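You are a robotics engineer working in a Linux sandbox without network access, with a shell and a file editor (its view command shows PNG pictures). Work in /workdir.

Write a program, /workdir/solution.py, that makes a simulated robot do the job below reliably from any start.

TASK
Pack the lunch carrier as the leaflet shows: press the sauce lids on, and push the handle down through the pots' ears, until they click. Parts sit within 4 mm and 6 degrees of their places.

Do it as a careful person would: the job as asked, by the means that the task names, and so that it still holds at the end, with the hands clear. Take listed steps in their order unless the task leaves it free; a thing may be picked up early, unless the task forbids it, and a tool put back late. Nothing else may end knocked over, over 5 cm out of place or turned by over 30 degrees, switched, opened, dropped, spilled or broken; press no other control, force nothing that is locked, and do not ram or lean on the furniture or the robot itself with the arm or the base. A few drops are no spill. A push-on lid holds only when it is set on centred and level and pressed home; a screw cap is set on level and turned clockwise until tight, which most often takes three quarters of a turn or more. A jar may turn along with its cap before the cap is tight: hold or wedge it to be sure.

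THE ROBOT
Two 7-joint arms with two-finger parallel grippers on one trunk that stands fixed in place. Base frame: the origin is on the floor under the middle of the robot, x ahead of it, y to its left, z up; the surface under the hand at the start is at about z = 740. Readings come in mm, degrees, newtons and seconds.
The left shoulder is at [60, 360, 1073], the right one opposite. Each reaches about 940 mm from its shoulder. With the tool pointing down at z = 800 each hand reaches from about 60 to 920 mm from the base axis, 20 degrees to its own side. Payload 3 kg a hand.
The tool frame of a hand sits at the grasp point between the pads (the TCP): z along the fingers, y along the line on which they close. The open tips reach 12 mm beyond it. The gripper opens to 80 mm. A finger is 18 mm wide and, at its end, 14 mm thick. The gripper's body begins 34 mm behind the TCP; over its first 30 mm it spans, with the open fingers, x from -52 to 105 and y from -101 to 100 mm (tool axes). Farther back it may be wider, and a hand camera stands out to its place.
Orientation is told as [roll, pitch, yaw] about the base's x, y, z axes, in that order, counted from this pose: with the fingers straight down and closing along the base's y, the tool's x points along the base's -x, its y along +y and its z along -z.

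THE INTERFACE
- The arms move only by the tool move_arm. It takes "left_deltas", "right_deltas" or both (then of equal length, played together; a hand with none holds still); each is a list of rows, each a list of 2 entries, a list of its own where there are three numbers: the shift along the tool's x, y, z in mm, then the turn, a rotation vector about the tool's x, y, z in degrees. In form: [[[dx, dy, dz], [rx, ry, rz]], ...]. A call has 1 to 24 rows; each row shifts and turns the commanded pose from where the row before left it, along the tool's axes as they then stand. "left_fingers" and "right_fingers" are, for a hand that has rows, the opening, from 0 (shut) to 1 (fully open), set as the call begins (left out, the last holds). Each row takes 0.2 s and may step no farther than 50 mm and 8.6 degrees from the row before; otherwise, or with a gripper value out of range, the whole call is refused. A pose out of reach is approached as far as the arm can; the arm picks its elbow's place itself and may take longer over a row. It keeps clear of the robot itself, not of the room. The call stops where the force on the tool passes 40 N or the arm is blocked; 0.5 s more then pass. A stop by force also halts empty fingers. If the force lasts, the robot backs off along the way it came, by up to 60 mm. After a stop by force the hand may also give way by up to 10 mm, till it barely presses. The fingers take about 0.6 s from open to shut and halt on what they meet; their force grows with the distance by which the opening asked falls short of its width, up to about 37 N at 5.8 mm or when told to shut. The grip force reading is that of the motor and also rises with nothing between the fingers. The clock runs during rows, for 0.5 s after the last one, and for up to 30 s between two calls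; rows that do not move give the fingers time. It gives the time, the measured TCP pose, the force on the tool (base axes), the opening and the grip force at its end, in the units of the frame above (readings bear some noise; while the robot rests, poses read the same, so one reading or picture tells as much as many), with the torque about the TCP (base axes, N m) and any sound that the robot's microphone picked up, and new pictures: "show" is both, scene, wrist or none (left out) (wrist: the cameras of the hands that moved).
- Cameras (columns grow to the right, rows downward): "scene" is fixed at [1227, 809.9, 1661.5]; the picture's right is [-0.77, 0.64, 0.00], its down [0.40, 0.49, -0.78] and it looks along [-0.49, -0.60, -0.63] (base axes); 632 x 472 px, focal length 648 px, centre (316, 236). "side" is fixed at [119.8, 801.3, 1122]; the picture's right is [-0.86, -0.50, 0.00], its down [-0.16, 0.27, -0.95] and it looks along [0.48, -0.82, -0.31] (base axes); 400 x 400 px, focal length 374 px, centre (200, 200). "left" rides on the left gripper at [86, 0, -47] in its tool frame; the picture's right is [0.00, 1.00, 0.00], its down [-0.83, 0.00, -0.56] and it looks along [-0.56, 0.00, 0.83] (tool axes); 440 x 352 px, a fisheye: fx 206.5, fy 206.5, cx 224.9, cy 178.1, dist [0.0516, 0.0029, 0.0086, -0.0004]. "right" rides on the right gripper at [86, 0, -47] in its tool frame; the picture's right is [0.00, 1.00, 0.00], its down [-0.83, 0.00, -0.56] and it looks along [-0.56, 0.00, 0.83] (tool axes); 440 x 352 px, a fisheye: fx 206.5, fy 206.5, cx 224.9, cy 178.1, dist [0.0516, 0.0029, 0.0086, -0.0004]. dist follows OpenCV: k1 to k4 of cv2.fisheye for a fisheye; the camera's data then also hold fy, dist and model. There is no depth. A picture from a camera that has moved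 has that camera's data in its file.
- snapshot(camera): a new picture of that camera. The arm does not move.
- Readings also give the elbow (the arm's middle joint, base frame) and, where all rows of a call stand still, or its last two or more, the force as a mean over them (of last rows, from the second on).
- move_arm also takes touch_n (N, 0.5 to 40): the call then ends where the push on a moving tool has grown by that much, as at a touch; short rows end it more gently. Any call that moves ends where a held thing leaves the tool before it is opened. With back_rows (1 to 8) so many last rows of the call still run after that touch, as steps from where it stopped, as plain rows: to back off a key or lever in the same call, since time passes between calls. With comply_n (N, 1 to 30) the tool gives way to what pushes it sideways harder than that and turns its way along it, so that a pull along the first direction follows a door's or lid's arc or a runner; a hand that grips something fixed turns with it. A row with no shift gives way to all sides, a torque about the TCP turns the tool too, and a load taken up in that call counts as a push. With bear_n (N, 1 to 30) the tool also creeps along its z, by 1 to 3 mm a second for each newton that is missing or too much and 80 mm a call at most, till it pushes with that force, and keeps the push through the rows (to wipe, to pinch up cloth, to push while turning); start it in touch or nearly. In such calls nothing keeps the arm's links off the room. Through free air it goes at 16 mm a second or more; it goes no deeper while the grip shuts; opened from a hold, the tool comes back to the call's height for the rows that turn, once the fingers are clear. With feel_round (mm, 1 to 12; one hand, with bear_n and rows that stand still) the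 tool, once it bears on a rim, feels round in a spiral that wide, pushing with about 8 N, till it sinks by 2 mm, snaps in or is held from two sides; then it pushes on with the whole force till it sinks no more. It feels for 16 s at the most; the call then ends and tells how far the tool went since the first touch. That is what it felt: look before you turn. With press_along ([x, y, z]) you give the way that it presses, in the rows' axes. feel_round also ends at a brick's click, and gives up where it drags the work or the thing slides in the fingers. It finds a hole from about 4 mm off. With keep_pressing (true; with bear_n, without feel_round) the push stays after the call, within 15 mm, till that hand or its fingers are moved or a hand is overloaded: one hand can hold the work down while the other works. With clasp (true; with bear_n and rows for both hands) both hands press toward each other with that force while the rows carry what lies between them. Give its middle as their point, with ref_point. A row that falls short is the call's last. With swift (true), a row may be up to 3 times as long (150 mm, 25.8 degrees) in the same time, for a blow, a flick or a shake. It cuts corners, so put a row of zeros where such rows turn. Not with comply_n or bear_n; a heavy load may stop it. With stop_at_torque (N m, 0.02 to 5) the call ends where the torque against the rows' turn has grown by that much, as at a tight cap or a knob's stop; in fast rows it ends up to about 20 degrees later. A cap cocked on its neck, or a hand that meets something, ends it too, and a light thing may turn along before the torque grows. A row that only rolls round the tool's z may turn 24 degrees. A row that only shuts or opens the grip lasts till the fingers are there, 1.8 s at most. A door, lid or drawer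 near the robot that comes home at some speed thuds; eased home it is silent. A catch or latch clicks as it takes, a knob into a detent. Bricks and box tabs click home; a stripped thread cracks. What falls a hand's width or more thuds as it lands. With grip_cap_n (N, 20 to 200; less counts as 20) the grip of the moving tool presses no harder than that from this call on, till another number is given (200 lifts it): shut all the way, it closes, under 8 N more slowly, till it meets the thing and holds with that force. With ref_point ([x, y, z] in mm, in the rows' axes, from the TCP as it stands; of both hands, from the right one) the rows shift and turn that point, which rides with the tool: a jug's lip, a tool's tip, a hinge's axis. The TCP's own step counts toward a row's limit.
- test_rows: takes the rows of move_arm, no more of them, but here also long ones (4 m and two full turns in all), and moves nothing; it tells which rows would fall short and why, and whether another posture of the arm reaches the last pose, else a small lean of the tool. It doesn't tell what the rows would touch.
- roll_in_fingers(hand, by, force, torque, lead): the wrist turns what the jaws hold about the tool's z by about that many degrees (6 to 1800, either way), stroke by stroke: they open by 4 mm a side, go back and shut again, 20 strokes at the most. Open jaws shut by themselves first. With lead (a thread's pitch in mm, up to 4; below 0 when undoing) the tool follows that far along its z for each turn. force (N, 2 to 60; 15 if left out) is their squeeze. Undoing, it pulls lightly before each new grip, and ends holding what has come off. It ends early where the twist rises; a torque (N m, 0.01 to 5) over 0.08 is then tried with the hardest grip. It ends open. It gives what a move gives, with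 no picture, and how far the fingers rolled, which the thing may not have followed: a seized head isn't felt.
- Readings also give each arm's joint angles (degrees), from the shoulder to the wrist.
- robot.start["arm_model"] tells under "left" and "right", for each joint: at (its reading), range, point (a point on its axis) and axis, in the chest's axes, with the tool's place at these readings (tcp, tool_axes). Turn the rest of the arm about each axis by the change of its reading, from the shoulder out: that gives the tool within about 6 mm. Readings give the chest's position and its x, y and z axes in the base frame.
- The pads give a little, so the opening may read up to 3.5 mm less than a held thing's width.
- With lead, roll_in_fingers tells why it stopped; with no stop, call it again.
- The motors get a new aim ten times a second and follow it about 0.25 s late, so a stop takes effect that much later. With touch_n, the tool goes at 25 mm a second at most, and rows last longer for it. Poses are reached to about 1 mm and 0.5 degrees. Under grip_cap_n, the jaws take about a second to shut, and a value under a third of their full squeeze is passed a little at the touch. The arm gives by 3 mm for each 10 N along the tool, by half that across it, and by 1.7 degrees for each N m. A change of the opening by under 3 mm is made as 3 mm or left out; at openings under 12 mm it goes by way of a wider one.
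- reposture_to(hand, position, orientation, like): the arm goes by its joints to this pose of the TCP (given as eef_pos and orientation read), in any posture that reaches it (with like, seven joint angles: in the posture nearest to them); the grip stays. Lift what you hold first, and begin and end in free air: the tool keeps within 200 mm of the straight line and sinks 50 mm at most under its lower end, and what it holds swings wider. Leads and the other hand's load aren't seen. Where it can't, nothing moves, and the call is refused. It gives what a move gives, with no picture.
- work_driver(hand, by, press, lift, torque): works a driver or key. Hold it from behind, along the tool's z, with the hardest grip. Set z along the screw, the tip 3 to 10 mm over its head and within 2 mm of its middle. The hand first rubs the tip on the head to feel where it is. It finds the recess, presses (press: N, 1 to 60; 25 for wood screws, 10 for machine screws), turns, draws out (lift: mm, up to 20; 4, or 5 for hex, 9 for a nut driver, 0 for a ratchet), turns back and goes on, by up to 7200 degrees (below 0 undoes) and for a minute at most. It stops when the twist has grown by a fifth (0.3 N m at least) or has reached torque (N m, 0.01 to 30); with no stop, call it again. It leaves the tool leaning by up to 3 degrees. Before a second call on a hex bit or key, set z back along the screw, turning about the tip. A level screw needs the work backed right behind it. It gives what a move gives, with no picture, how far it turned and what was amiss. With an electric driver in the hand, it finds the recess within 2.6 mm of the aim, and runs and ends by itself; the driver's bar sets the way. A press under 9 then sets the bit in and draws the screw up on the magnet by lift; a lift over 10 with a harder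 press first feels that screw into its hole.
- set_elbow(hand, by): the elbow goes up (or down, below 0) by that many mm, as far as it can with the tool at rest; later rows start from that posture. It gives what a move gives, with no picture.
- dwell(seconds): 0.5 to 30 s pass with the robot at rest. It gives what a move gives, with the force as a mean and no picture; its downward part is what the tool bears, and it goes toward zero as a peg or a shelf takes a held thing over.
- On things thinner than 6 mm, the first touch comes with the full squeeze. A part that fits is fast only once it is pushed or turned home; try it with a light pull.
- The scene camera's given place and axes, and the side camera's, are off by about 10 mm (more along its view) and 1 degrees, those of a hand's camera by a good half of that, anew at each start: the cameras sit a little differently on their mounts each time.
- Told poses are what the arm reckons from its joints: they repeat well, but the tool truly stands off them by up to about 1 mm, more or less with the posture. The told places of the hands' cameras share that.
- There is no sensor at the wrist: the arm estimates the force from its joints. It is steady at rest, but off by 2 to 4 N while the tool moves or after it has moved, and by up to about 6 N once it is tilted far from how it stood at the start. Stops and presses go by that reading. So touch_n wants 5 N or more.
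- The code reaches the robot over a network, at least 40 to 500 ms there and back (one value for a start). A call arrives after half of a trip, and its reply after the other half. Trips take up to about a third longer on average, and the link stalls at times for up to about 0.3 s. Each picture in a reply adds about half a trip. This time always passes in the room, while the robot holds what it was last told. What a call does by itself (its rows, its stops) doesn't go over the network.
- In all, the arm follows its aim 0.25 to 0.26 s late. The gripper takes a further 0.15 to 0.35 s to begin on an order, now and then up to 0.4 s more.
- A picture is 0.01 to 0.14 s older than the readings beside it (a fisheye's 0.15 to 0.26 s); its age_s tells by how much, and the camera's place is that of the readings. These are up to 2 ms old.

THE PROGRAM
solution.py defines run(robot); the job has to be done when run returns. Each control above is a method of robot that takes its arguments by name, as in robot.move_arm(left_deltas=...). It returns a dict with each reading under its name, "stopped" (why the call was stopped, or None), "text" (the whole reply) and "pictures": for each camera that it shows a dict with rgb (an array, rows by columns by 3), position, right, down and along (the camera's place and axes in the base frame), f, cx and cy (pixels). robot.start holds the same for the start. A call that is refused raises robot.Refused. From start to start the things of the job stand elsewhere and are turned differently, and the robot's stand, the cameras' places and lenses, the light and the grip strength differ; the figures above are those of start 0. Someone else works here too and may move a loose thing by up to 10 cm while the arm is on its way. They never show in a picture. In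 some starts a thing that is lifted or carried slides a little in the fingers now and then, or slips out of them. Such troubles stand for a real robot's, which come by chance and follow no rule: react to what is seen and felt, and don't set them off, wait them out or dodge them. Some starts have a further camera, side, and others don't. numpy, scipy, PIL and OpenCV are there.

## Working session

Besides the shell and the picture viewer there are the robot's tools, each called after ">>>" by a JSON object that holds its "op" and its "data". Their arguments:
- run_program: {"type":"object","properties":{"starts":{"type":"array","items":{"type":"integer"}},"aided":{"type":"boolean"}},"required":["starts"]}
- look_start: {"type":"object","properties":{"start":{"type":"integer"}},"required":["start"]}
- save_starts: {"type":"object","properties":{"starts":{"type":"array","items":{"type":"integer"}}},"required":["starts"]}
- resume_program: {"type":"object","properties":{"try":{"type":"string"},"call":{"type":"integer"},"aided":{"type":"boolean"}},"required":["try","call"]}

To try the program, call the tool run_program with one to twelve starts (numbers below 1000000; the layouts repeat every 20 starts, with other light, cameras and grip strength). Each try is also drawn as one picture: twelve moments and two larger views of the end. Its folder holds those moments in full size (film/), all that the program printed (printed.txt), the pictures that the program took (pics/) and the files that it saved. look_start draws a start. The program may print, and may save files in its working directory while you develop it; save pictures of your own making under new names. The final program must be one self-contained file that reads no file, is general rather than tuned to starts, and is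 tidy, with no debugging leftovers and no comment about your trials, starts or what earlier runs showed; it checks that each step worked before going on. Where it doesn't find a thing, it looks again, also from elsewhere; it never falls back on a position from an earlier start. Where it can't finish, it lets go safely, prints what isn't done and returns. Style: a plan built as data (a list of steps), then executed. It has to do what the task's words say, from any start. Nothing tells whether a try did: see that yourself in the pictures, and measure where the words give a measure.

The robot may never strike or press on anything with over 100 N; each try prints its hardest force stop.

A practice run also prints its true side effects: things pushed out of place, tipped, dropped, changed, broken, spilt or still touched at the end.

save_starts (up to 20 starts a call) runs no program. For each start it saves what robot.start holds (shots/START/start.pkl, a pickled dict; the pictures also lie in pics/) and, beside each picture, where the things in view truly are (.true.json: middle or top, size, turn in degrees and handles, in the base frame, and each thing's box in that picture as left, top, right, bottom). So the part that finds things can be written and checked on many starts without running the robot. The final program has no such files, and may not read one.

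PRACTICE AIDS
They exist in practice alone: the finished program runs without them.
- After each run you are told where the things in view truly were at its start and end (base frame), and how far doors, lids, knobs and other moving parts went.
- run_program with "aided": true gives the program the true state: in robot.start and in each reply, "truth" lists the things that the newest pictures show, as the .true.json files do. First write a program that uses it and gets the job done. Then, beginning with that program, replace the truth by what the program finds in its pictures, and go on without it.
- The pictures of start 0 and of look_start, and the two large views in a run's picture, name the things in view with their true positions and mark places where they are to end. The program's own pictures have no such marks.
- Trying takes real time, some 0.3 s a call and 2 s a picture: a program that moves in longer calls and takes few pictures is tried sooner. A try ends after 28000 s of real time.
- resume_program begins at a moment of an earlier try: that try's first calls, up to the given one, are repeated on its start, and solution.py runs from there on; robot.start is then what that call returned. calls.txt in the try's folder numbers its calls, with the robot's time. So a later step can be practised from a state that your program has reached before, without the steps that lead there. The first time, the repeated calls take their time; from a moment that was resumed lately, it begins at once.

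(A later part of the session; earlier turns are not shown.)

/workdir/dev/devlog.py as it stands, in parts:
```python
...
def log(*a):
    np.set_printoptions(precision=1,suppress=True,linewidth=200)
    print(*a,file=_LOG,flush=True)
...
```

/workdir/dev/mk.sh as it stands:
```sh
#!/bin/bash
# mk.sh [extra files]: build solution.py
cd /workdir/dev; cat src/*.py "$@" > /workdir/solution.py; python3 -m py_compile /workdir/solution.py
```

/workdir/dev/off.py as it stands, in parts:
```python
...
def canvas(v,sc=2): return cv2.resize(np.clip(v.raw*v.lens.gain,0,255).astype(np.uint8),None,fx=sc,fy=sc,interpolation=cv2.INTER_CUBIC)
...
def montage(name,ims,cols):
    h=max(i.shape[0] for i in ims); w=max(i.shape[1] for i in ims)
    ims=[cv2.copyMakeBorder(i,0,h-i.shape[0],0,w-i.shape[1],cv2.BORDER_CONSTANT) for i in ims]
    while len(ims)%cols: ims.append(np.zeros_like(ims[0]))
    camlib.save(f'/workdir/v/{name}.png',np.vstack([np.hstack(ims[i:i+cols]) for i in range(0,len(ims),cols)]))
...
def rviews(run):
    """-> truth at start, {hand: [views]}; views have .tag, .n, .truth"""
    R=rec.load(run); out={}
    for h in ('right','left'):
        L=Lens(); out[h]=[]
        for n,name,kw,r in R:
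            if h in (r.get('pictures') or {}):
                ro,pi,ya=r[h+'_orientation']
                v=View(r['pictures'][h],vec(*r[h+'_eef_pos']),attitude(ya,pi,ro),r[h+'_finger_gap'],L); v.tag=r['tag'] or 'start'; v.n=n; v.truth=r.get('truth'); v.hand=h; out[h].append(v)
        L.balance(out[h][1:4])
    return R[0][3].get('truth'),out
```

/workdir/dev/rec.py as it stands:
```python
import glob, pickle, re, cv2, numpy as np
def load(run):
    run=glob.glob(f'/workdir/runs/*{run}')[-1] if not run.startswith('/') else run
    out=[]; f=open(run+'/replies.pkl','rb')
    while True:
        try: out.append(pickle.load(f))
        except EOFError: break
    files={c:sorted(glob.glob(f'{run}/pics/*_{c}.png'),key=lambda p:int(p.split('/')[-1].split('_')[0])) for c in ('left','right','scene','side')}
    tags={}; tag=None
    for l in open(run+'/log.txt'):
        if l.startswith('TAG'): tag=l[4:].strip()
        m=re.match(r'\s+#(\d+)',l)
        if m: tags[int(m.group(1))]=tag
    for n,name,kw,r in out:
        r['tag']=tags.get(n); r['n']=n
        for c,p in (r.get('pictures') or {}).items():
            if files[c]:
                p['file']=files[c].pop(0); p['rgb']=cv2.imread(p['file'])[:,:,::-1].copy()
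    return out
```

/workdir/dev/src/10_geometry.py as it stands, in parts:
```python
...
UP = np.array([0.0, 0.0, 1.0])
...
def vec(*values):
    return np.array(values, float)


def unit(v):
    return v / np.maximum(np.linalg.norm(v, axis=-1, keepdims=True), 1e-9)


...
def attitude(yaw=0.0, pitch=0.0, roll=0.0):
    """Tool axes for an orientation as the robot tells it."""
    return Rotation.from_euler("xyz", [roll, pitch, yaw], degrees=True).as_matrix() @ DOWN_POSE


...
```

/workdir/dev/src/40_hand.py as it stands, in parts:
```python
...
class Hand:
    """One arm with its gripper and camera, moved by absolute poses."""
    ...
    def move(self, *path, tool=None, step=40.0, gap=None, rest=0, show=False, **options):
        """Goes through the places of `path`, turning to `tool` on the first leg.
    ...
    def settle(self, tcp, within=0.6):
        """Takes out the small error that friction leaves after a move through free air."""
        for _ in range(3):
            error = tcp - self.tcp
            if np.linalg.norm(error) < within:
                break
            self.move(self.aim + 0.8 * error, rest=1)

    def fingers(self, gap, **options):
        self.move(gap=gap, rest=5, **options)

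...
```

```bash
cd /workdir; cut -c1-330 runs/007_start0/log.txt; cd dev; cat > m.py <<'E'
# m.py run cols scale [n...| tagword]
from off import *
T,V=rviews(sys.argv[1]); A=sorted([v for h in V for v in V[h] if v.n],key=lambda v:v.n); sel=sys.argv[4:]
def ok(v):
    for s in sel:
        if s.isdigit() and v.n==int(s): return True
        if '-' in s and s.replace('-','').isdigit():
            a,b=map(int,s.split('-'))
            if a<=v.n<=b: return True
        if not s[0].isdigit() and s in v.tag: return True
    return not sel
ims=[]
for v in filter(ok,A):
    im=canvas(v,float(sys.argv[3])); cv2.putText(im,f'{v.n}{v.hand[0]} {v.tag[:22]}',(3,16),0,.55,(255,255,0),2); ims.append(im)
montage('a',ims,int(sys.argv[2]))
E
python3 m.py 007_start0 4 1
```

```text
   #1 l t2 n9   [480.0, 520.6, 1040.4] [-0.1, -0.1, 0.0] F [0.8, 1.8, 1.1] g 79.9 0.0
   #2 r t4 n2   [606.3, -212.1, 961.4] [0.0, -0.1, 0.1] F [1.4, 0.2, 1.8] g 79.9 0.0
   #3 r t9 n20  {'fingers': 0.3} [636.9, 79.8, 929.0] [0.2, 0.1, 135.0] F [0.9, -0.8, 2.3] g 24.0 0.1
TAG pre yellow
   #4 r t11 n8  {'show': 'wrist'} [637.7, 79.3, 824.6] [0.1, 0.1, 134.9] F [1.1, 0.5, 2.6] g 24.0 0.1
   #5 r t13 n7   [637.2, 79.9, 789.5] [0.1, 0.1, 134.9] F [0.4, 0.3, 1.7] g 24.0 0.1
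   #6 r t16 n5  {'grip_cap_n': 200, 'fingers': 0.0} [637.3, 79.9, 789.7] [-0.1, 0.1, 134.8] F [-0.5, 0.0, 1.9] g 3.5 37.0
TAG held yellow
   #7 r t18 n8  {'show': 'wrist'} [637.4, 79.3, 880.3] [0.1, 0.0, 134.9] F [0.7, 0.1, -0.8] g 3.2 36.7
   #8 snapshot taken
TRUTH [('yellow', [683.0, 125.0, 863.0], -90.0, 1, [837.0, 889.0])]
TAG beside yellow
   #9 r t21 n8  {'show': 'wrist'} [678.8, -10.5, 895.6] [0.1, 0.0, 134.9] F [0.4, 0.6, -0.4] g 3.5 36.9
   #10 r t24 n8   [594.3, -95.1, 856.0] [0.1, 0.0, 134.9] F [0.5, 0.3, -0.6] g 3.5 37.0
   #11 snapshot taken
TRUTH [('yellow', [639.0, -50.0, 839.0], -90.0, 1, [812.0, 865.0])]
   #12 r t27 n11  {'touch_n': 7} [594.3, -95.1, 834.7] [-0.3, 0.1, 134.9] F [2.9, 0.2, -0.8] g 3.5 37.5 stopped in row 10 (right hand): the force on the tool changed by as much as was asked; the commanded pose now lies on the row's line, as far along as 
   #13 r t29 n5  {'fingers': 0.25} [594.2, -95.2, 834.8] [-0.3, 0.1, 134.9] F [2.3, 0.5, 1.2] g 20.5 0.0
TAG placed yellow
   #14 r t32 n8  {'show': 'wrist'} [594.4, -95.4, 925.9] [-0.3, 0.1, 134.9] F [1.6, 0.7, 0.8] g 20.5 0.1
   #15 snapshot taken
TRUTH [('blue c', [640.0, -50.0, 773.0], -90.0, 0, [748.0, 798.0]), ('yellow', [639.0, -50.0, 818.0], -90.0, 0, [793.0, 843.0]), ('green ', [522.0, 125.0, 773.0], -90.0, 0, [748.0, 798.0]), ('boiled', [747.0, -167.0, 764.0], 87.0, 0, [748.0, 781.0]), ('boiled', [821.0, -339.0, 756.0], 177.0, 180, [740.0, 773.0]), ('boiled', [647
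   #16 r t34 n1   [594.8, -95.2, 960.0] [-0.1, -0.1, 134.9] F [0.3, -1.2, -0.6] g 20.5 0.0
   #17 r t36 n9  {'fingers': 0.3} [476.1, 80.0, 929.6] [0.5, 0.0, 134.9] F [1.5, -0.9, 1.6] g 24.3 0.0
TAG pre green
   #18 r t39 n8  {'show': 'wrist'} [475.8, 79.6, 824.7] [0.3, 0.0, 134.9] F [1.0, 0.5, 2.1] g 24.3 0.1
   #19 r t40 n2   [476.6, 78.8, 824.9] [0.3, 0.0, 134.9] F [-0.1, -0.2, 2.3] g 24.3 0.2
   #20 r t42 n2   [476.4, 80.3, 824.7] [0.3, 0.0, 134.9] F [1.2, -0.1, 1.6] g 24.3 0.1
   #21 r t43 n2   [477.3, 79.7, 824.7] [0.3, 0.0, 134.9] F [0.3, 0.0, 2.2] g 24.3 0.1
   #22 r t45 n7   [475.7, 79.6, 789.9] [0.3, 0.0, 134.9] F [-0.4, 1.0, 0.8] g 24.3 0.2
   #23 r t47 n5  {'grip_cap_n': 200, 'fingers': 0.0} [475.9, 79.6, 790.2] [0.0, 0.0, 134.8] F [-1.6, 1.9, 0.4] g 3.5 37.4
TAG held green
   #24 r t50 n9  {'show': 'wrist'} [476.6, 79.6, 927.2] [0.3, 0.0, 134.9] F [0.4, -0.3, -0.8] g 3.2 37.0
   #25 snapshot taken
TRUTH [('green ', [522.0, 124.0, 909.0], -90.0, 1, [883.0, 936.0])]
TAG beside green
   #26 r t54 n11  {'show': 'wrist'} [679.7, -10.7, 940.1] [0.3, 0.0, 134.9] F [1.0, -0.2, -0.6] g 3.5 36.7
   #27 r t56 n8   [594.5, -96.1, 901.5] [0.3, 0.0, 134.9] F [-0.1, -1.6, -1.0] g 3.5 37.1
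   #28 r t58 n2   [594.2, -94.5, 901.6] [0.3, 0.0, 134.9] F [1.0, 0.7, -2.0] g 3.5 37.4
   #29 r t59 n2   [595.1, -95.5, 901.8] [0.3, 0.0, 134.9] F [-0.2, -0.9, -2.9] g 3.5 37.2
   #30 r t60 n2   [595.1, -95.5, 901.9] [0.3, 0.0, 134.9] F [-0.1, -0.9, -3.0] g 3.5 37.5
   #31 snapshot taken
TRUTH [('green ', [640.0, -50.0, 884.0], -90.0, 1, [858.0, 910.0])]
   #32 r t63 n12  {'touch_n': 7} [594.6, -95.6, 880.2] [-0.2, 0.0, 134.9] F [1.4, 1.6, -0.8] g 3.5 37.3 stopped in row 10 (right hand): the force on the tool changed by as much as was asked; the commanded pose now lies on the row's line, as far along as 
   #33 r t66 n5  {'fingers': 0.25} [594.6, -95.6, 880.1] [0.3, 0.1, 134.9] F [1.7, -0.1, -0.6] g 20.5 0.0
TAG placed green
   #34 r t68 n8  {'show': 'wrist'} [594.7, -95.2, 971.5] [0.3, 0.1, 134.9] F [-0.9, -0.6, 0.3] g 20.5 0.1
   #35 snapshot taken
TRUTH [('blue c', [640.0, -50.0, 773.0], -90.0, 0, [748.0, 798.0]), ('yellow', [639.0, -50.0, 818.0], -90.0, 0, [793.0, 843.0]), ('green ', [640.0, -51.0, 863.0], -90.0, 0, [838.0, 888.0]), ('boiled', [747.0, -167.0, 764.0], 87.0, 0, [748.0, 781.0]), ('boiled', [821.0, -339.0, 756.0], 177.0, 180, [740.0, 773.0]), ('boiled', [647
   #36 r t74 n20   [481.9, -449.2, 1042.4] [-0.3, 0.7, 0.2] F [2.4, 0.9, 1.0] g 20.5 0.0
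   #37 l t77 n12  {'fingers': 0.55} [726.7, 351.9, 900.5] [0.0, 0.1, 0.0] F [-1.4, 1.4, 0.7] g 44.0 0.2
TAG pre red
   #38 l t78 n4  {'show': 'wrist'} [727.3, 352.2, 820.5] [0.0, 0.0, 0.0] F [0.4, 0.0, 1.9] g 44.0 0.1
   #39 l t82 n10  {'touch_n': 6} [727.0, 351.8, 771.8] [0.0, 0.0, 0.0] F [-0.9, 1.4, 1.8] g 44.0 0.1 stopped in row 9 (left hand): the force on the tool changed by as much as was asked; the commanded pose now lies on the row's line, as far along as th
   #40 l t83 n1   [727.1, 351.9, 773.9] [0.0, 0.0, 0.0] F [-1.4, 0.7, 1.5] g 44.0 0.0
   #41 l t85 n5  {'grip_cap_n': 200, 'fingers': 0.0} [727.0, 351.9, 773.7] [0.0, 0.0, 0.0] F [-1.6, 0.6, 1.6] g 23.8 36.9
TAG held red
   #42 l t88 n10  {'show': 'wrist'} [726.7, 352.2, 963.7] [0.0, 0.0, 0.0] F [-2.2, 0.1, 0.9] g 23.8 36.6
   #43 snapshot taken
TRUTH [('red ca', [727.0, 352.0, 954.0], 135.0, 0, [938.0, 969.0])]
   #44 l t92 n14   [639.1, -49.9, 961.4] [0.0, 0.0, 0.0] F [0.0, 1.6, -1.4] g 23.8 36.9
   #45 l t94 n2   [639.3, -49.8, 931.5] [0.0, 0.0, 0.0] F [0.1, -0.1, -0.8] g 23.8 36.5
   #46 l t95 n2   [639.3, -49.7, 931.8] [0.0, 0.0, 0.0] F [0.1, -0.2, -0.7] g 23.8 36.8
   #47 l t96 n2   [639.9, -50.6, 932.4] [0.0, 0.0, 0.0] F [1.1, -0.1, 0.5] g 23.8 36.5
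   #48 l t98 n2   [640.7, -49.4, 932.0] [0.0, 0.0, 0.0] F [0.6, 0.0, 0.7] g 23.8 36.3
   #49 snapshot taken
TRUTH [('red ca', [641.0, -49.0, 922.0], 135.0, 0, [906.0, 937.0])]
   #50 l t101 n12  {'touch_n': 7} [639.7, -50.1, 908.7] [0.0, 0.0, 0.0] F [0.7, 0.5, 2.0] g 23.8 36.4 stopped in row 12 (left hand): the force on the tool changed by as much as was asked; the commanded pose now lies on the row's line, as far along as t
   #51 l t103 n5  {'fingers': 0.5} [639.7, -50.1, 908.7] [0.0, 0.0, 0.0] F [0.6, 0.4, 2.1] g 39.7 0.1
TAG placed red
   #52 l t105 n4  {'show': 'wrist'} [639.7, -49.7, 971.8] [0.0, 0.0, 0.0] F [-0.9, 1.0, 0.1] g 39.7 0.0
   #53 snapshot taken
TRUTH [('blue c', [640.0, -50.0, 773.0], -90.0, 0, [748.0, 798.0]), ('yellow', [639.0, -50.0, 818.0], -90.0, 0, [793.0, 843.0]), ('green ', [640.0, -51.0, 863.0], -90.0, 0, [838.0, 888.0]), ('red ca', [640.0, -50.0, 898.0], 135.0, 0, [883.0, 914.0])]
   #54 l t110 n16   [480.0, 399.6, 1040.1] [-0.1, -0.1, -0.1] F [0.2, 0.3, -1.1] g 39.7 0.0
   #55 r t112 n10  {'fingers': 0.28} [660.8, -315.1, 898.6] [-0.4, 35.7, -0.1] F [0.1, -1.3, -0.7] g 20.5 0.1 J [-12  46  22  76 -11  96  11]
TAG pre handle
   #56 r t115 n8  {'show': 'wrist'} [688.6, -315.7, 804.4] [-0.3, 35.6, -0.1] F [-0.2, -0.5, -0.5] g 20.5 0.0 J [ -8  61  19  64 -13  93  10]
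   #57 r t118 n9  {'touch_n': 6} [659.4, -316.4, 764.5] [-0.3, 35.6, -0.1] F [2.1, 0.1, 0.2] g 20.5 0.1 J [-11  59  21  75 -14  85  12]
   #58 r t120 n5  {'grip_cap_n': 200, 'fingers': 0.0} [659.4, -316.4, 764.5] [-0.3, 35.6, -0.1] F [1.4, 0.5, 0.6] g 2.4 37.3 J [-11  59  21  75 -14  85  12]
TAG held handle
   #59 r t123 n9  {'show': 'wrist'} [659.7, -315.9, 824.5] [-0.2, 35.6, 0.0] F [1.8, -1.3, -2.3] g 2.4 36.8 J [-12  52  21  77 -13  89  12]
   #60 r t126 n10  {'show': 'wrist'} [600.9, -315.2, 999.7] [-0.2, 35.6, 0.0] F [2.8, -2.3, -0.4] g 2.4 36.7 J [-16  28  24  91  -6  99  10]
   #61 r t132 n16  {'show': 'wrist'} [601.1, -315.2, 999.9] [-0.5, -54.3, 0.7] F [1.0, -0.6, 2.5] g 2.4 37.2 J [ -92   58   93  144 -130   43   88]
   #62 r t134 n4  {'show': 'wrist'} [600.2, -315.8, 940.0] [-0.5, -54.3, 0.7] F [0.7, -0.1, 1.0] g 2.4 36.7 J [ -87   61   84  144 -141   45   94]
   #63 r t136 n7   [601.9, -314.9, 1088.9] [-0.5, -54.3, 0.6] F [0.6, 0.1, 1.6] g 2.4 36.7 J [ -98   56  106  143 -113   43   77]
   #64 r t140 n14  {'show': 'wrist'} [640.6, 24.6, 1086.2] [-0.4, -54.3, 0.6] F [0.2, -0.2, 1.9] g 2.4 36.9 J [ -30   44   83  112 -106   63   96]
   #65 r t141 n3  {'show': 'wrist'} [639.7, 24.4, 1046.6] [-0.4, -54.3, 0.6] F [1.8, -1.0, 2.4] g 2.4 37.2 J [ -28   45   79  113 -110   62  100]
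   #66 snapshot taken
TRUTH [('blue c', [640.0, -50.0, 773.0], -90.0, 0, [748.0, 798.0]), ('yellow', [639.0, -50.0, 818.0], -90.0, 0, [793.0, 843.0]), ('green ', [640.0, -51.0, 863.0], -90.0, 0, [838.0, 888.0]), ('red ca', [640.0, -50.0, 898.0], 135.0, 0, [883.0, 914.0])]
cpu 0.5
```

View /workdir/v/a.png

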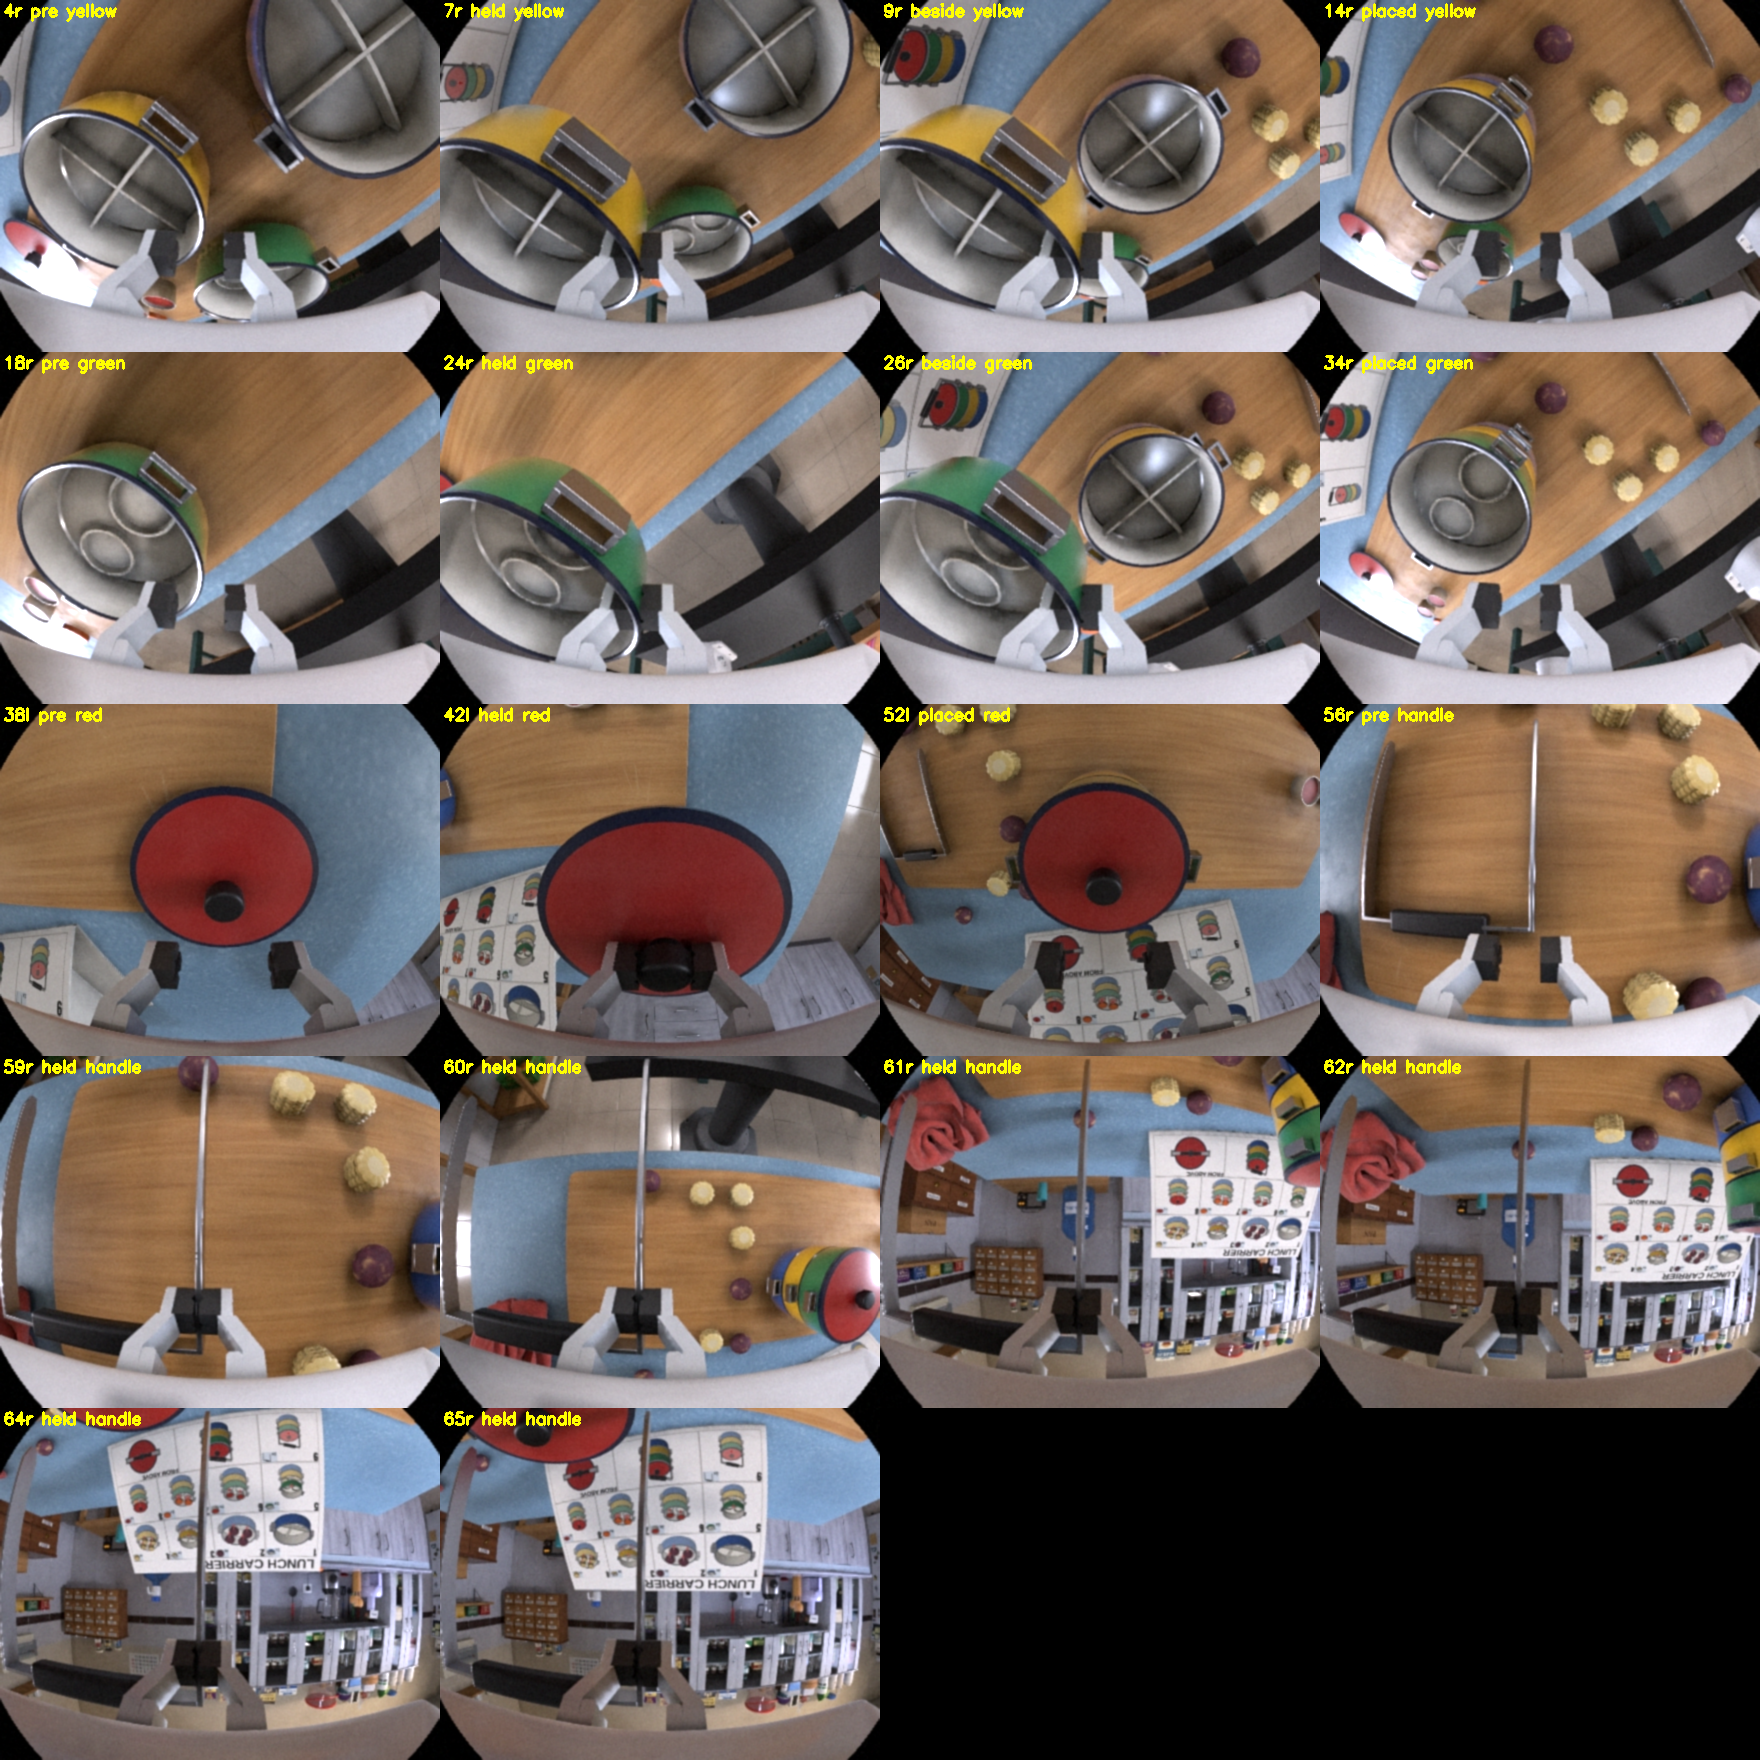

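```bash
cd /workdir/dev; tail -3 ../runs/007_start0/calls.txt; cat > exp4.py <<'E'
EYE=vec(86,0,-47); GAZE=unit(vec(-0.56,0,0.83))
def run(robot):
    sh={'reply':robot.start,'heard':0}
    R,L=Hand(robot,'right',sh),Hand(robot,'left',sh)
    def show(name):
        r=robot.snapshot(camera='scene')
        log('TRUTH',[(t['name'][:6],t['centre'],t['yaw'],t['tilt']) for t in r['truth'] if name in t['name']])
    Q=attitude(0,-54.4)
    log('TAG back'); R.move((570,22,1075),tool=Q,show=True); R.move((540,22,1050),show=True)
    t=vec(633,22,1047); R.move(t+UP*30,t,rest=1); R.settle(t)
    P=attitude(-90,-15); look=lambda:(L.move(show=True))
    log('TAG left'); L.move((640,400,1000),tool=P); L.move((640,170,850),show=True)
    for z in (1025,1000,980,955,935,915):
        log('TAG down',z)
        s=R.move((*t[:2],z),step=4,touch_n=6,show=True); look()
        if s: break
    show('carrier')
    R.fingers(14); look(); R.move(R.aim-Q[:,2]*50,show=True); look(); show('carrier')
E
./mk.sh exp4.py devlog.py
```

```text
64 139.6 s move_arm
65 141.1 s move_arm
66 141.6 s snapshot
```

>>> {"op": "resume_program", "data": {"try": "007_start0", "call": 65, "aided": true}}

```text
start 0: the program ran to its end; ended at 185 s after 26 calls; force stops 0; side effects: lunch handle is still touched; picture: runs/008_start0/film.png
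truly, at the start (base frame, mm): blue carrier pot middle [640.0, -50.0, 773.0], turned -90.0 degrees; yellow carrier pot middle [683.0, 125.0, 773.0], turned -90.0 degrees; green carrier pot middle [522.0, 125.0, 773.0], turned -90.0 degrees; red carrier lid middle [727.0, 352.0, 763.0], turned 135.0 degrees; boiled potato middle [747.0, -167.0, 764.0], turned 87.0 degrees; corn cob slice middle [560.0, -175.0, 761.0], turned -90.0 degrees; boiled potato middle [821.0, -339.0, 756.0], turned 177.0 degrees; corn cob slice middle [738.0, -222.0, 761.0], turned 3.0 degrees; boiled potato middle [647.0, -175.0, 764.0], turned 10.0 degrees; corn cob slice middle [488.0, -175.0, 761.0], turned -90.0 degrees; boiled potato middle [468.0, -329.0, 764.0], turned 87.0 degrees; corn cob slice middle [488.0, -243.0, 761.0], turned -90.0 degrees; chilli sauce cup middle [560.0, 335.0, 762.0], turned -90.0 degrees; chilli sauce cup middle [560.0, 260.0, 762.0], turned -90.0 degrees; sauce cup lid middle [492.0, 397.0, 749.0], turned 92.0 degrees; sauce cup lid middle [449.0, 247.0, 752.0], turned -78.0 degrees
truly, at the end (base frame, mm): blue carrier pot middle [640.0, -50.0, 773.0], turned -90.0 degrees; yellow carrier pot middle [639.0, -50.0, 818.0], turned -90.0 degrees; green carrier pot middle [640.0, -50.0, 863.0], turned -90.0 degrees; red carrier lid middle [640.0, -50.0, 898.0], turned 135.0 degrees; boiled potato middle [747.0, -167.0, 764.0], turned 87.0 degrees; corn cob slice middle [560.0, -175.0, 761.0], turned -90.0 degrees; boiled potato middle [821.0, -339.0, 756.0], turned 177.0 degrees; corn cob slice middle [738.0, -222.0, 761.0], turned 3.0 degrees; boiled potato middle [647.0, -175.0, 764.0], turned 10.0 degrees; corn cob slice middle [488.0, -175.0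, 761.0], turned -90.0 degrees; boiled potato middle [468.0, -329.0, 764.0], turned 87.0 degrees; corn cob slice middle [488.0, -243.0, 761.0], turned -90.0 degrees; chilli sauce cup middle [560.0, 335.0, 762.0], turned -90.0 degrees; chilli sauce cup middle [560.0, 260.0, 762.0], turned -90.0 degrees; sauce cup lid middle [492.0, 397.0, 749.0], turned 92.0 degrees; sauce cup lid middle [449.0, 247.0, 752.0], turned -78.0 degrees
```

```bash
cd /workdir; ls runs | tail -1; cut -c1-250 runs/008*/log.txt; ls runs/008*/pics | grep png | tr '\n' ' '
```

```text
008_start0
TAG back
   #1 r t143 n4  {'show': 'wrist'} [570.6, 21.8, 1074.7] [-0.2, -54.4, 0.0] F [-0.2, -1.3, 2.2] g 2.4 37.2 J [ -36   39   91  123 -104   65  104]
   #2 r t144 n3  {'show': 'wrist'} [540.3, 21.6, 1050.2] [-0.1, -54.4, 0.0] F [0.9, -0.7, 2.1] g 2.4 36.9 J [ -37   38   91  128 -105   66  109]
   #3 r t147 n8   [633.2, 21.6, 1046.7] [-0.1, -54.5, 0.0] F [0.6, -2.0, 3.3] g 2.4 36.7 J [ -29   45   80  115 -110   63  101]
TAG left
   #4 l t151 n16   [639.6, 399.8, 1000.5] [-0.1, -15.1, -90.1] F [-1.4, 1.6, 2.1] g 39.7 0.1
   #5 l t156 n12  {'show': 'wrist'} [639.7, 169.9, 849.9] [0.0, -15.1, -89.9] F [-0.5, 1.5, -1.2] g 39.7 0.0
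TAG down 1025
   #6 r t158 n11  {'touch_n': 6, 'show': 'wrist'} [633.3, 22.2, 1040.9] [-0.1, -54.4, 0.0] F [0.3, -0.2, 1.4] g 2.4 37.4 J [ -28   45   79  115 -110   63  102] right hand out of reach, approached as far as the arm can: row 4 (row 4: the arm would mee
   #7 l t159 n2  {'show': 'wrist'} [639.7, 169.9, 849.9] [-0.1, -15.1, -89.9] F [-0.4, 1.4, -1.2] g 39.7 0.0
TAG down 1000
   #8 r t160 n16  {'touch_n': 6, 'show': 'wrist'} [633.4, 22.2, 1041.0] [-0.1, -54.4, 0.0] F [0.2, -0.1, 1.4] g 2.4 37.3 J [ -28   45   79  115 -110   63  102] right hand out of reach, approached as far as the arm can: row 3 (row 3: the arm would mee
   #9 l t162 n2  {'show': 'wrist'} [639.7, 169.9, 849.9] [-0.1, -15.1, -89.9] F [-0.6, 1.4, -1.1] g 39.7 0.0
TAG down 980
   #10 r t164 n21  {'touch_n': 6, 'show': 'wrist'} [633.4, 22.1, 1041.0] [-0.1, -54.4, 0.0] F [0.1, -0.1, 1.5] g 2.4 37.3 J [ -28   45   79  114 -110   63  102] right hand out of reach, approached as far as the arm can: row 3 (row 3: the arm would me
   #11 l t165 n2  {'show': 'wrist'} [639.7, 169.9, 849.9] [-0.1, -15.1, -89.9] F [-0.6, 1.5, -1.1] g 39.7 0.1
TAG down 955
   #12 r t166 n24  {'touch_n': 6} [633.4, 22.2, 1041.0] [-0.1, -54.4, 0.0] F [0.1, 0.0, 1.5] g 2.4 36.6 J [ -28   45   79  114 -110   63  102] right hand out of reach, approached as far as the arm can: row 3 (row 3: the arm would meet the other arm; 
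   #13 r t168 n3  {'touch_n': 6, 'show': 'wrist'} [633.4, 22.1, 1041.0] [-0.1, -54.4, 0.0] F [0.2, -0.1, 1.5] g 2.4 36.9 J [ -28   45   79  115 -110   63  102]
   #14 l t169 n2  {'show': 'wrist'} [639.7, 169.9, 849.9] [-0.1, -15.1, -89.9] F [-0.4, 1.4, -1.1] g 39.7 0.0
TAG down 935
   #15 r t171 n24  {'touch_n': 6} [633.4, 22.2, 1041.0] [-0.1, -54.4, 0.0] F [0.2, 0.0, 1.5] g 2.4 36.8 J [ -28   45   79  114 -110   63  102] right hand out of reach, approached as far as the arm can: row 3 (row 3: the arm would meet the other arm; 
   #16 r t172 n8  {'touch_n': 6, 'show': 'wrist'} [633.4, 22.1, 1041.0] [-0.1, -54.4, 0.0] F [0.2, -0.1, 1.5] g 2.4 37.1 J [ -28   45   79  114 -110   63  102] right hand out of reach, approached as far as the arm can: row 1 (row 1: the arm would mee
   #17 l t173 n2  {'show': 'wrist'} [639.7, 169.9, 849.9] [-0.1, -15.1, -89.9] F [-0.5, 1.4, -1.1] g 39.7 0.0
TAG down 915
   #18 r t175 n24  {'touch_n': 6} [633.4, 22.1, 1041.0] [-0.1, -54.4, 0.0] F [0.2, -0.1, 1.6] g 2.4 36.8 J [ -28   45   79  114 -110   63  102] right hand out of reach, approached as far as the arm can: row 3 (row 3: the arm would meet the other arm;
   #19 r t176 n13  {'touch_n': 6, 'show': 'wrist'} [633.4, 22.1, 1041.0] [-0.1, -54.4, 0.0] F [0.1, -0.1, 1.6] g 2.4 37.3 J [ -28   45   79  114 -110   63  102] right hand out of reach, approached as far as the arm can: row 1 (row 1: the arm would me
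   #20 l t177 n2  {'show': 'wrist'} [639.7, 169.9, 849.9] [-0.1, -15.1, -89.9] F [-0.4, 1.5, -1.1] g 39.7 0.2
   #21 snapshot taken
TRUTH [('blue c', [640.0, -50.0, 773.0], -90.0, 0), ('yellow', [639.0, -50.0, 818.0], -90.0, 0), ('green ', [640.0, -51.0, 863.0], -90.0, 0), ('red ca', [640.0, -50.0, 898.0], 135.0, 0)]
   #22 r t180 n5  {'fingers': 0.17} [633.5, 22.1, 1040.8] [-0.1, -54.4, -0.1] F [0.6, -0.1, 1.2] g 13.5 0.2 J [ -28   45   79  114 -111   62  102]
   #23 l t182 n2  {'show': 'wrist'} [639.7, 169.9, 849.9] [-0.1, -15.1, -89.9] F [-0.5, 1.5, -1.1] g 39.7 0.0
   #24 r t183 n4  {'show': 'wrist'} [633.5, 22.1, 1040.8] [-0.1, -54.4, 0.0] F [0.5, -0.1, 1.1] g 13.5 0.4 J [ -28   45   79  114 -111   62  102] right hand out of reach, approached as far as the arm can: row 1 (row 1: the arm would meet the other ar
   #25 l t184 n2  {'show': 'wrist'} [639.7, 169.9, 849.9] [-0.1, -15.1, -89.9] F [-0.4, 1.5, -1.2] g 39.7 0.1
   #26 snapshot taken
TRUTH [('blue c', [640.0, -50.0, 773.0], -90.0, 0), ('yellow', [639.0, -50.0, 818.0], -90.0, 0), ('green ', [640.0, -50.0, 863.0], -90.0, 0), ('red ca', [640.0, -50.0, 898.0], 135.0, 0)]
cpu 0.3
086_right.png 088_right.png 089_right.png 093_left.png 094_right.png 095_left.png 096_right.png 098_left.png 099_right.png 100_left.png 102_right.png 103_left.png 106_right.png 107_left.png 109_right.png 110_left.png 111_scene.png 113_left.png 114_right.png 115_left.png 116_scene.png 
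```

```bash
cd /workdir/dev; sed -i "s/            if files\[c\]:/            if files[c] and not (n==0 and not files[c][0].split('\/')[-1].startswith('000')):/" rec.py
sed -i "s/if h in (r.get('pictures') or {}):/if 'rgb' in (r.get('pictures') or {}).get(h,{}):/" off.py
sed -i "s/P=attitude(-90,-15)/P=attitude(-90,-40)/; s/L.move((640,170,850),show=True)/L.move((640,400,860),(640,230,860),show=True)/" exp4.py; ./mk.sh exp4.py devlog.py
```

```text
(no output)
```

>>> {"op": "resume_program", "data": {"try": "007_start0", "call": 65, "aided": true}}

```text
start 0: the program ran to its end; ended at 192 s after 24 calls; force stops 0; side effects: none; picture: runs/009_start0/film.png
truly, at the start (base frame, mm): blue carrier pot middle [640.0, -50.0, 773.0], turned -90.0 degrees; yellow carrier pot middle [683.0, 125.0, 773.0], turned -90.0 degrees; green carrier pot middle [522.0, 125.0, 773.0], turned -90.0 degrees; red carrier lid middle [727.0, 352.0, 763.0], turned 135.0 degrees; boiled potato middle [747.0, -167.0, 764.0], turned 87.0 degrees; corn cob slice middle [560.0, -175.0, 761.0], turned -90.0 degrees; boiled potato middle [821.0, -339.0, 756.0], turned 177.0 degrees; corn cob slice middle [738.0, -222.0, 761.0], turned 3.0 degrees; boiled potato middle [647.0, -175.0, 764.0], turned 10.0 degrees; corn cob slice middle [488.0, -175.0, 761.0], turned -90.0 degrees; boiled potato middle [468.0, -329.0, 764.0], turned 87.0 degrees; corn cob slice middle [488.0, -243.0, 761.0], turned -90.0 degrees; chilli sauce cup middle [560.0, 335.0, 762.0], turned -90.0 degrees; chilli sauce cup middle [560.0, 260.0, 762.0], turned -90.0 degrees; sauce cup lid middle [492.0, 397.0, 749.0], turned 92.0 degrees; sauce cup lid middle [449.0, 247.0, 752.0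], turned -78.0 degrees
truly, at the end (base frame, mm): blue carrier pot middle [640.0, -50.0, 773.0], turned -90.0 degrees; yellow carrier pot middle [640.0, -50.0, 818.0], turned -90.0 degrees; green carrier pot middle [641.0, -51.0, 863.0], turned -90.0 degrees; red carrier lid middle [641.0, -50.0, 898.0], turned 135.0 degrees; boiled potato middle [747.0, -167.0, 764.0], turned 87.0 degrees; corn cob slice middle [560.0, -175.0, 761.0], turned -90.0 degrees; boiled potato middle [821.0, -339.0, 756.0], turned 177.0 degrees; corn cob slice middle [738.0, -222.0, 761.0], turned 3.0 degrees; boiled potato middle [647.0, -175.0, 764.0], turned 10.0 degrees; corn cob slice middle [488.0, -175.0, 761.0], turned -90.0 degrees; boiled potato middle [468.0, -329.0, 764.0], turned 87.0 degrees; corn cob slice middle [488.0, -243.0, 761.0], turned -90.0 degrees; chilli sauce cup middle [560.0, 335.0, 762.0], turned -90.0 degrees; chilli sauce cup middle [560.0, 260.0, 762.0], turned -90.0 degrees; sauce cup lid middle [492.0, 397.0, 749.0], turned 92.0 degrees; sauce cup lid middle [449.0, 247.0, 752.0], turned -78.0 degrees
```

```bash
cd /workdir; cut -c1-220 runs/009*/log.txt; cd dev; python3 m.py 009_start0 4 1
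```

```text
TAG back
   #1 r t143 n4  {'show': 'wrist'} [570.3, 21.3, 1074.5] [-0.2, -54.4, 0.0] F [0.0, -1.6, 2.1] g 2.4 37.2 J [ -37   39   91  123 -104   65  104]
   #2 r t144 n3  {'show': 'wrist'} [540.5, 21.2, 1049.8] [-0.1, -54.4, 0.0] F [0.1, -0.4, 2.1] g 2.4 36.9 J [ -37   38   91  128 -105   66  109]
   #3 r t147 n8   [633.6, 22.4, 1046.8] [-0.2, -54.4, 0.0] F [1.1, -0.1, 1.0] g 2.4 37.3 J [ -29   45   80  114 -110   63  101]
   #4 r t148 n2   [632.8, 21.5, 1046.8] [-0.2, -54.4, 0.0] F [1.0, -0.6, 2.3] g 2.4 37.1 J [ -29   44   80  115 -110   63  101]
TAG left
   #5 l t153 n19   [639.5, 399.5, 1000.9] [0.3, -40.0, -90.4] F [-0.8, 1.3, 1.0] g 39.7 0.1 J [   5   17  -22  110   46   75 -128]
   #6 l t157 n17  {'show': 'wrist'} [639.7, 229.7, 860.6] [0.3, -39.9, -90.2] F [-1.3, 1.6, -0.3] g 39.7 0.0 J [  16   28  -12  116   62   54 -132]
TAG down 1025
   #7 r t160 n11  {'touch_n': 6, 'show': 'wrist'} [633.4, 21.7, 1025.0] [-0.2, -54.4, 0.0] F [0.9, -1.7, 1.8] g 2.4 37.0 J [ -27   45   78  115 -112   62  103]
   #8 l t162 n2  {'show': 'wrist'} [639.7, 229.9, 860.6] [0.3, -39.9, -90.2] F [-1.4, 1.5, -0.2] g 39.7 0.1 J [  16   28  -12  116   62   54 -132]
TAG down 1000
   #9 r t165 n12  {'touch_n': 6, 'show': 'wrist'} [634.2, 21.5, 999.9] [-0.1, -54.4, 0.0] F [0.9, 0.2, 1.5] g 2.4 37.5 J [ -26   48   75  115 -115   63  105]
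   #10 l t167 n2  {'show': 'wrist'} [639.7, 229.9, 860.6] [0.3, -39.9, -90.2] F [-0.7, 2.5, 0.2] g 39.7 0.0 J [  16   28  -12  116   62   54 -132]
TAG down 980
   #11 r t170 n10  {'touch_n': 6, 'show': 'wrist'} [633.6, 21.6, 979.9] [-0.2, -54.4, 0.0] F [0.8, 0.4, 0.3] g 2.4 37.6 J [ -24   48   73  115 -117   63  107]
   #12 l t171 n2  {'show': 'wrist'} [639.6, 229.9, 860.6] [0.3, -39.9, -90.2] F [-0.9, 2.8, -0.1] g 39.7 0.1 J [  16   28  -12  116   62   54 -132]
TAG down 955
   #13 r t174 n12  {'touch_n': 6, 'show': 'wrist'} [633.5, 21.8, 955.5] [-0.2, -54.4, 0.0] F [0.3, -0.9, 1.0] g 2.4 37.0 J [ -23   50   70  115 -120   63  109]
   #14 l t176 n2  {'show': 'wrist'} [639.7, 229.9, 860.6] [0.3, -39.9, -90.2] F [-0.9, 2.9, -0.1] g 39.7 0.1 J [  16   28  -12  116   62   54 -132]
TAG down 935
   #15 r t179 n10  {'touch_n': 6, 'show': 'wrist'} [633.7, 21.4, 935.4] [-0.2, -54.4, 0.0] F [0.1, -2.1, 0.4] g 2.4 36.4 J [ -21   51   68  115 -122   63  111]
   #16 l t180 n2  {'show': 'wrist'} [639.7, 229.9, 860.6] [0.3, -39.9, -90.2] F [-0.7, 2.8, -0.1] g 39.7 0.2 J [  16   28  -12  116   62   54 -132]
TAG down 915
   #17 r t183 n10  {'touch_n': 6, 'show': 'wrist'} [633.8, 21.6, 922.8] [-0.3, -54.5, 0.1] F [0.4, -1.7, 1.8] g 2.4 36.8 J [ -20   53   67  115 -123   63  112] stopped in row 7 (right hand): the force on the tool changed
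   #18 l t184 n2  {'show': 'wrist'} [639.6, 229.9, 860.6] [0.3, -39.9, -90.2] F [0.0, 2.6, 0.0] g 39.7 0.1 J [  16   28  -12  116   62   54 -132]
   #19 snapshot taken
TRUTH [('blue c', [640.0, -50.0, 773.0], -90.0, 0), ('yellow', [640.0, -50.0, 818.0], -90.0, 0), ('green ', [641.0, -51.0, 863.0], -90.0, 0), ('red ca', [641.0, -50.0, 898.0], 135.0, 0)]
   #20 r t187 n5  {'fingers': 0.17} [633.4, 21.2, 922.9] [-0.3, -54.4, 0.1] F [0.1, -1.3, 1.9] g 13.5 0.1 J [ -21   53   67  115 -123   63  112]
   #21 l t188 n2  {'show': 'wrist'} [639.6, 229.9, 860.6] [0.3, -39.9, -90.2] F [-0.1, 2.5, 0.1] g 39.7 0.0 J [  16   28  -12  116   62   54 -132]
   #22 r t190 n4  {'show': 'wrist'} [593.2, 21.1, 951.2] [-0.3, -54.4, 0.1] F [0.3, -0.9, 2.6] g 13.5 0.0 J [ -24   47   72  122 -119   65  113]
   #23 l t191 n2  {'show': 'wrist'} [639.6, 229.9, 860.6] [0.3, -39.9, -90.2] F [-0.3, 1.6, 0.6] g 39.7 0.1 J [  16   28  -12  116   62   54 -132]
   #24 snapshot taken
TRUTH [('blue c', [640.0, -50.0, 773.0], -90.0, 0), ('yellow', [640.0, -50.0, 818.0], -90.0, 0), ('green ', [641.0, -51.0, 863.0], -90.0, 0), ('red ca', [641.0, -50.0, 898.0], 135.0, 0)]
cpu 0.2
```

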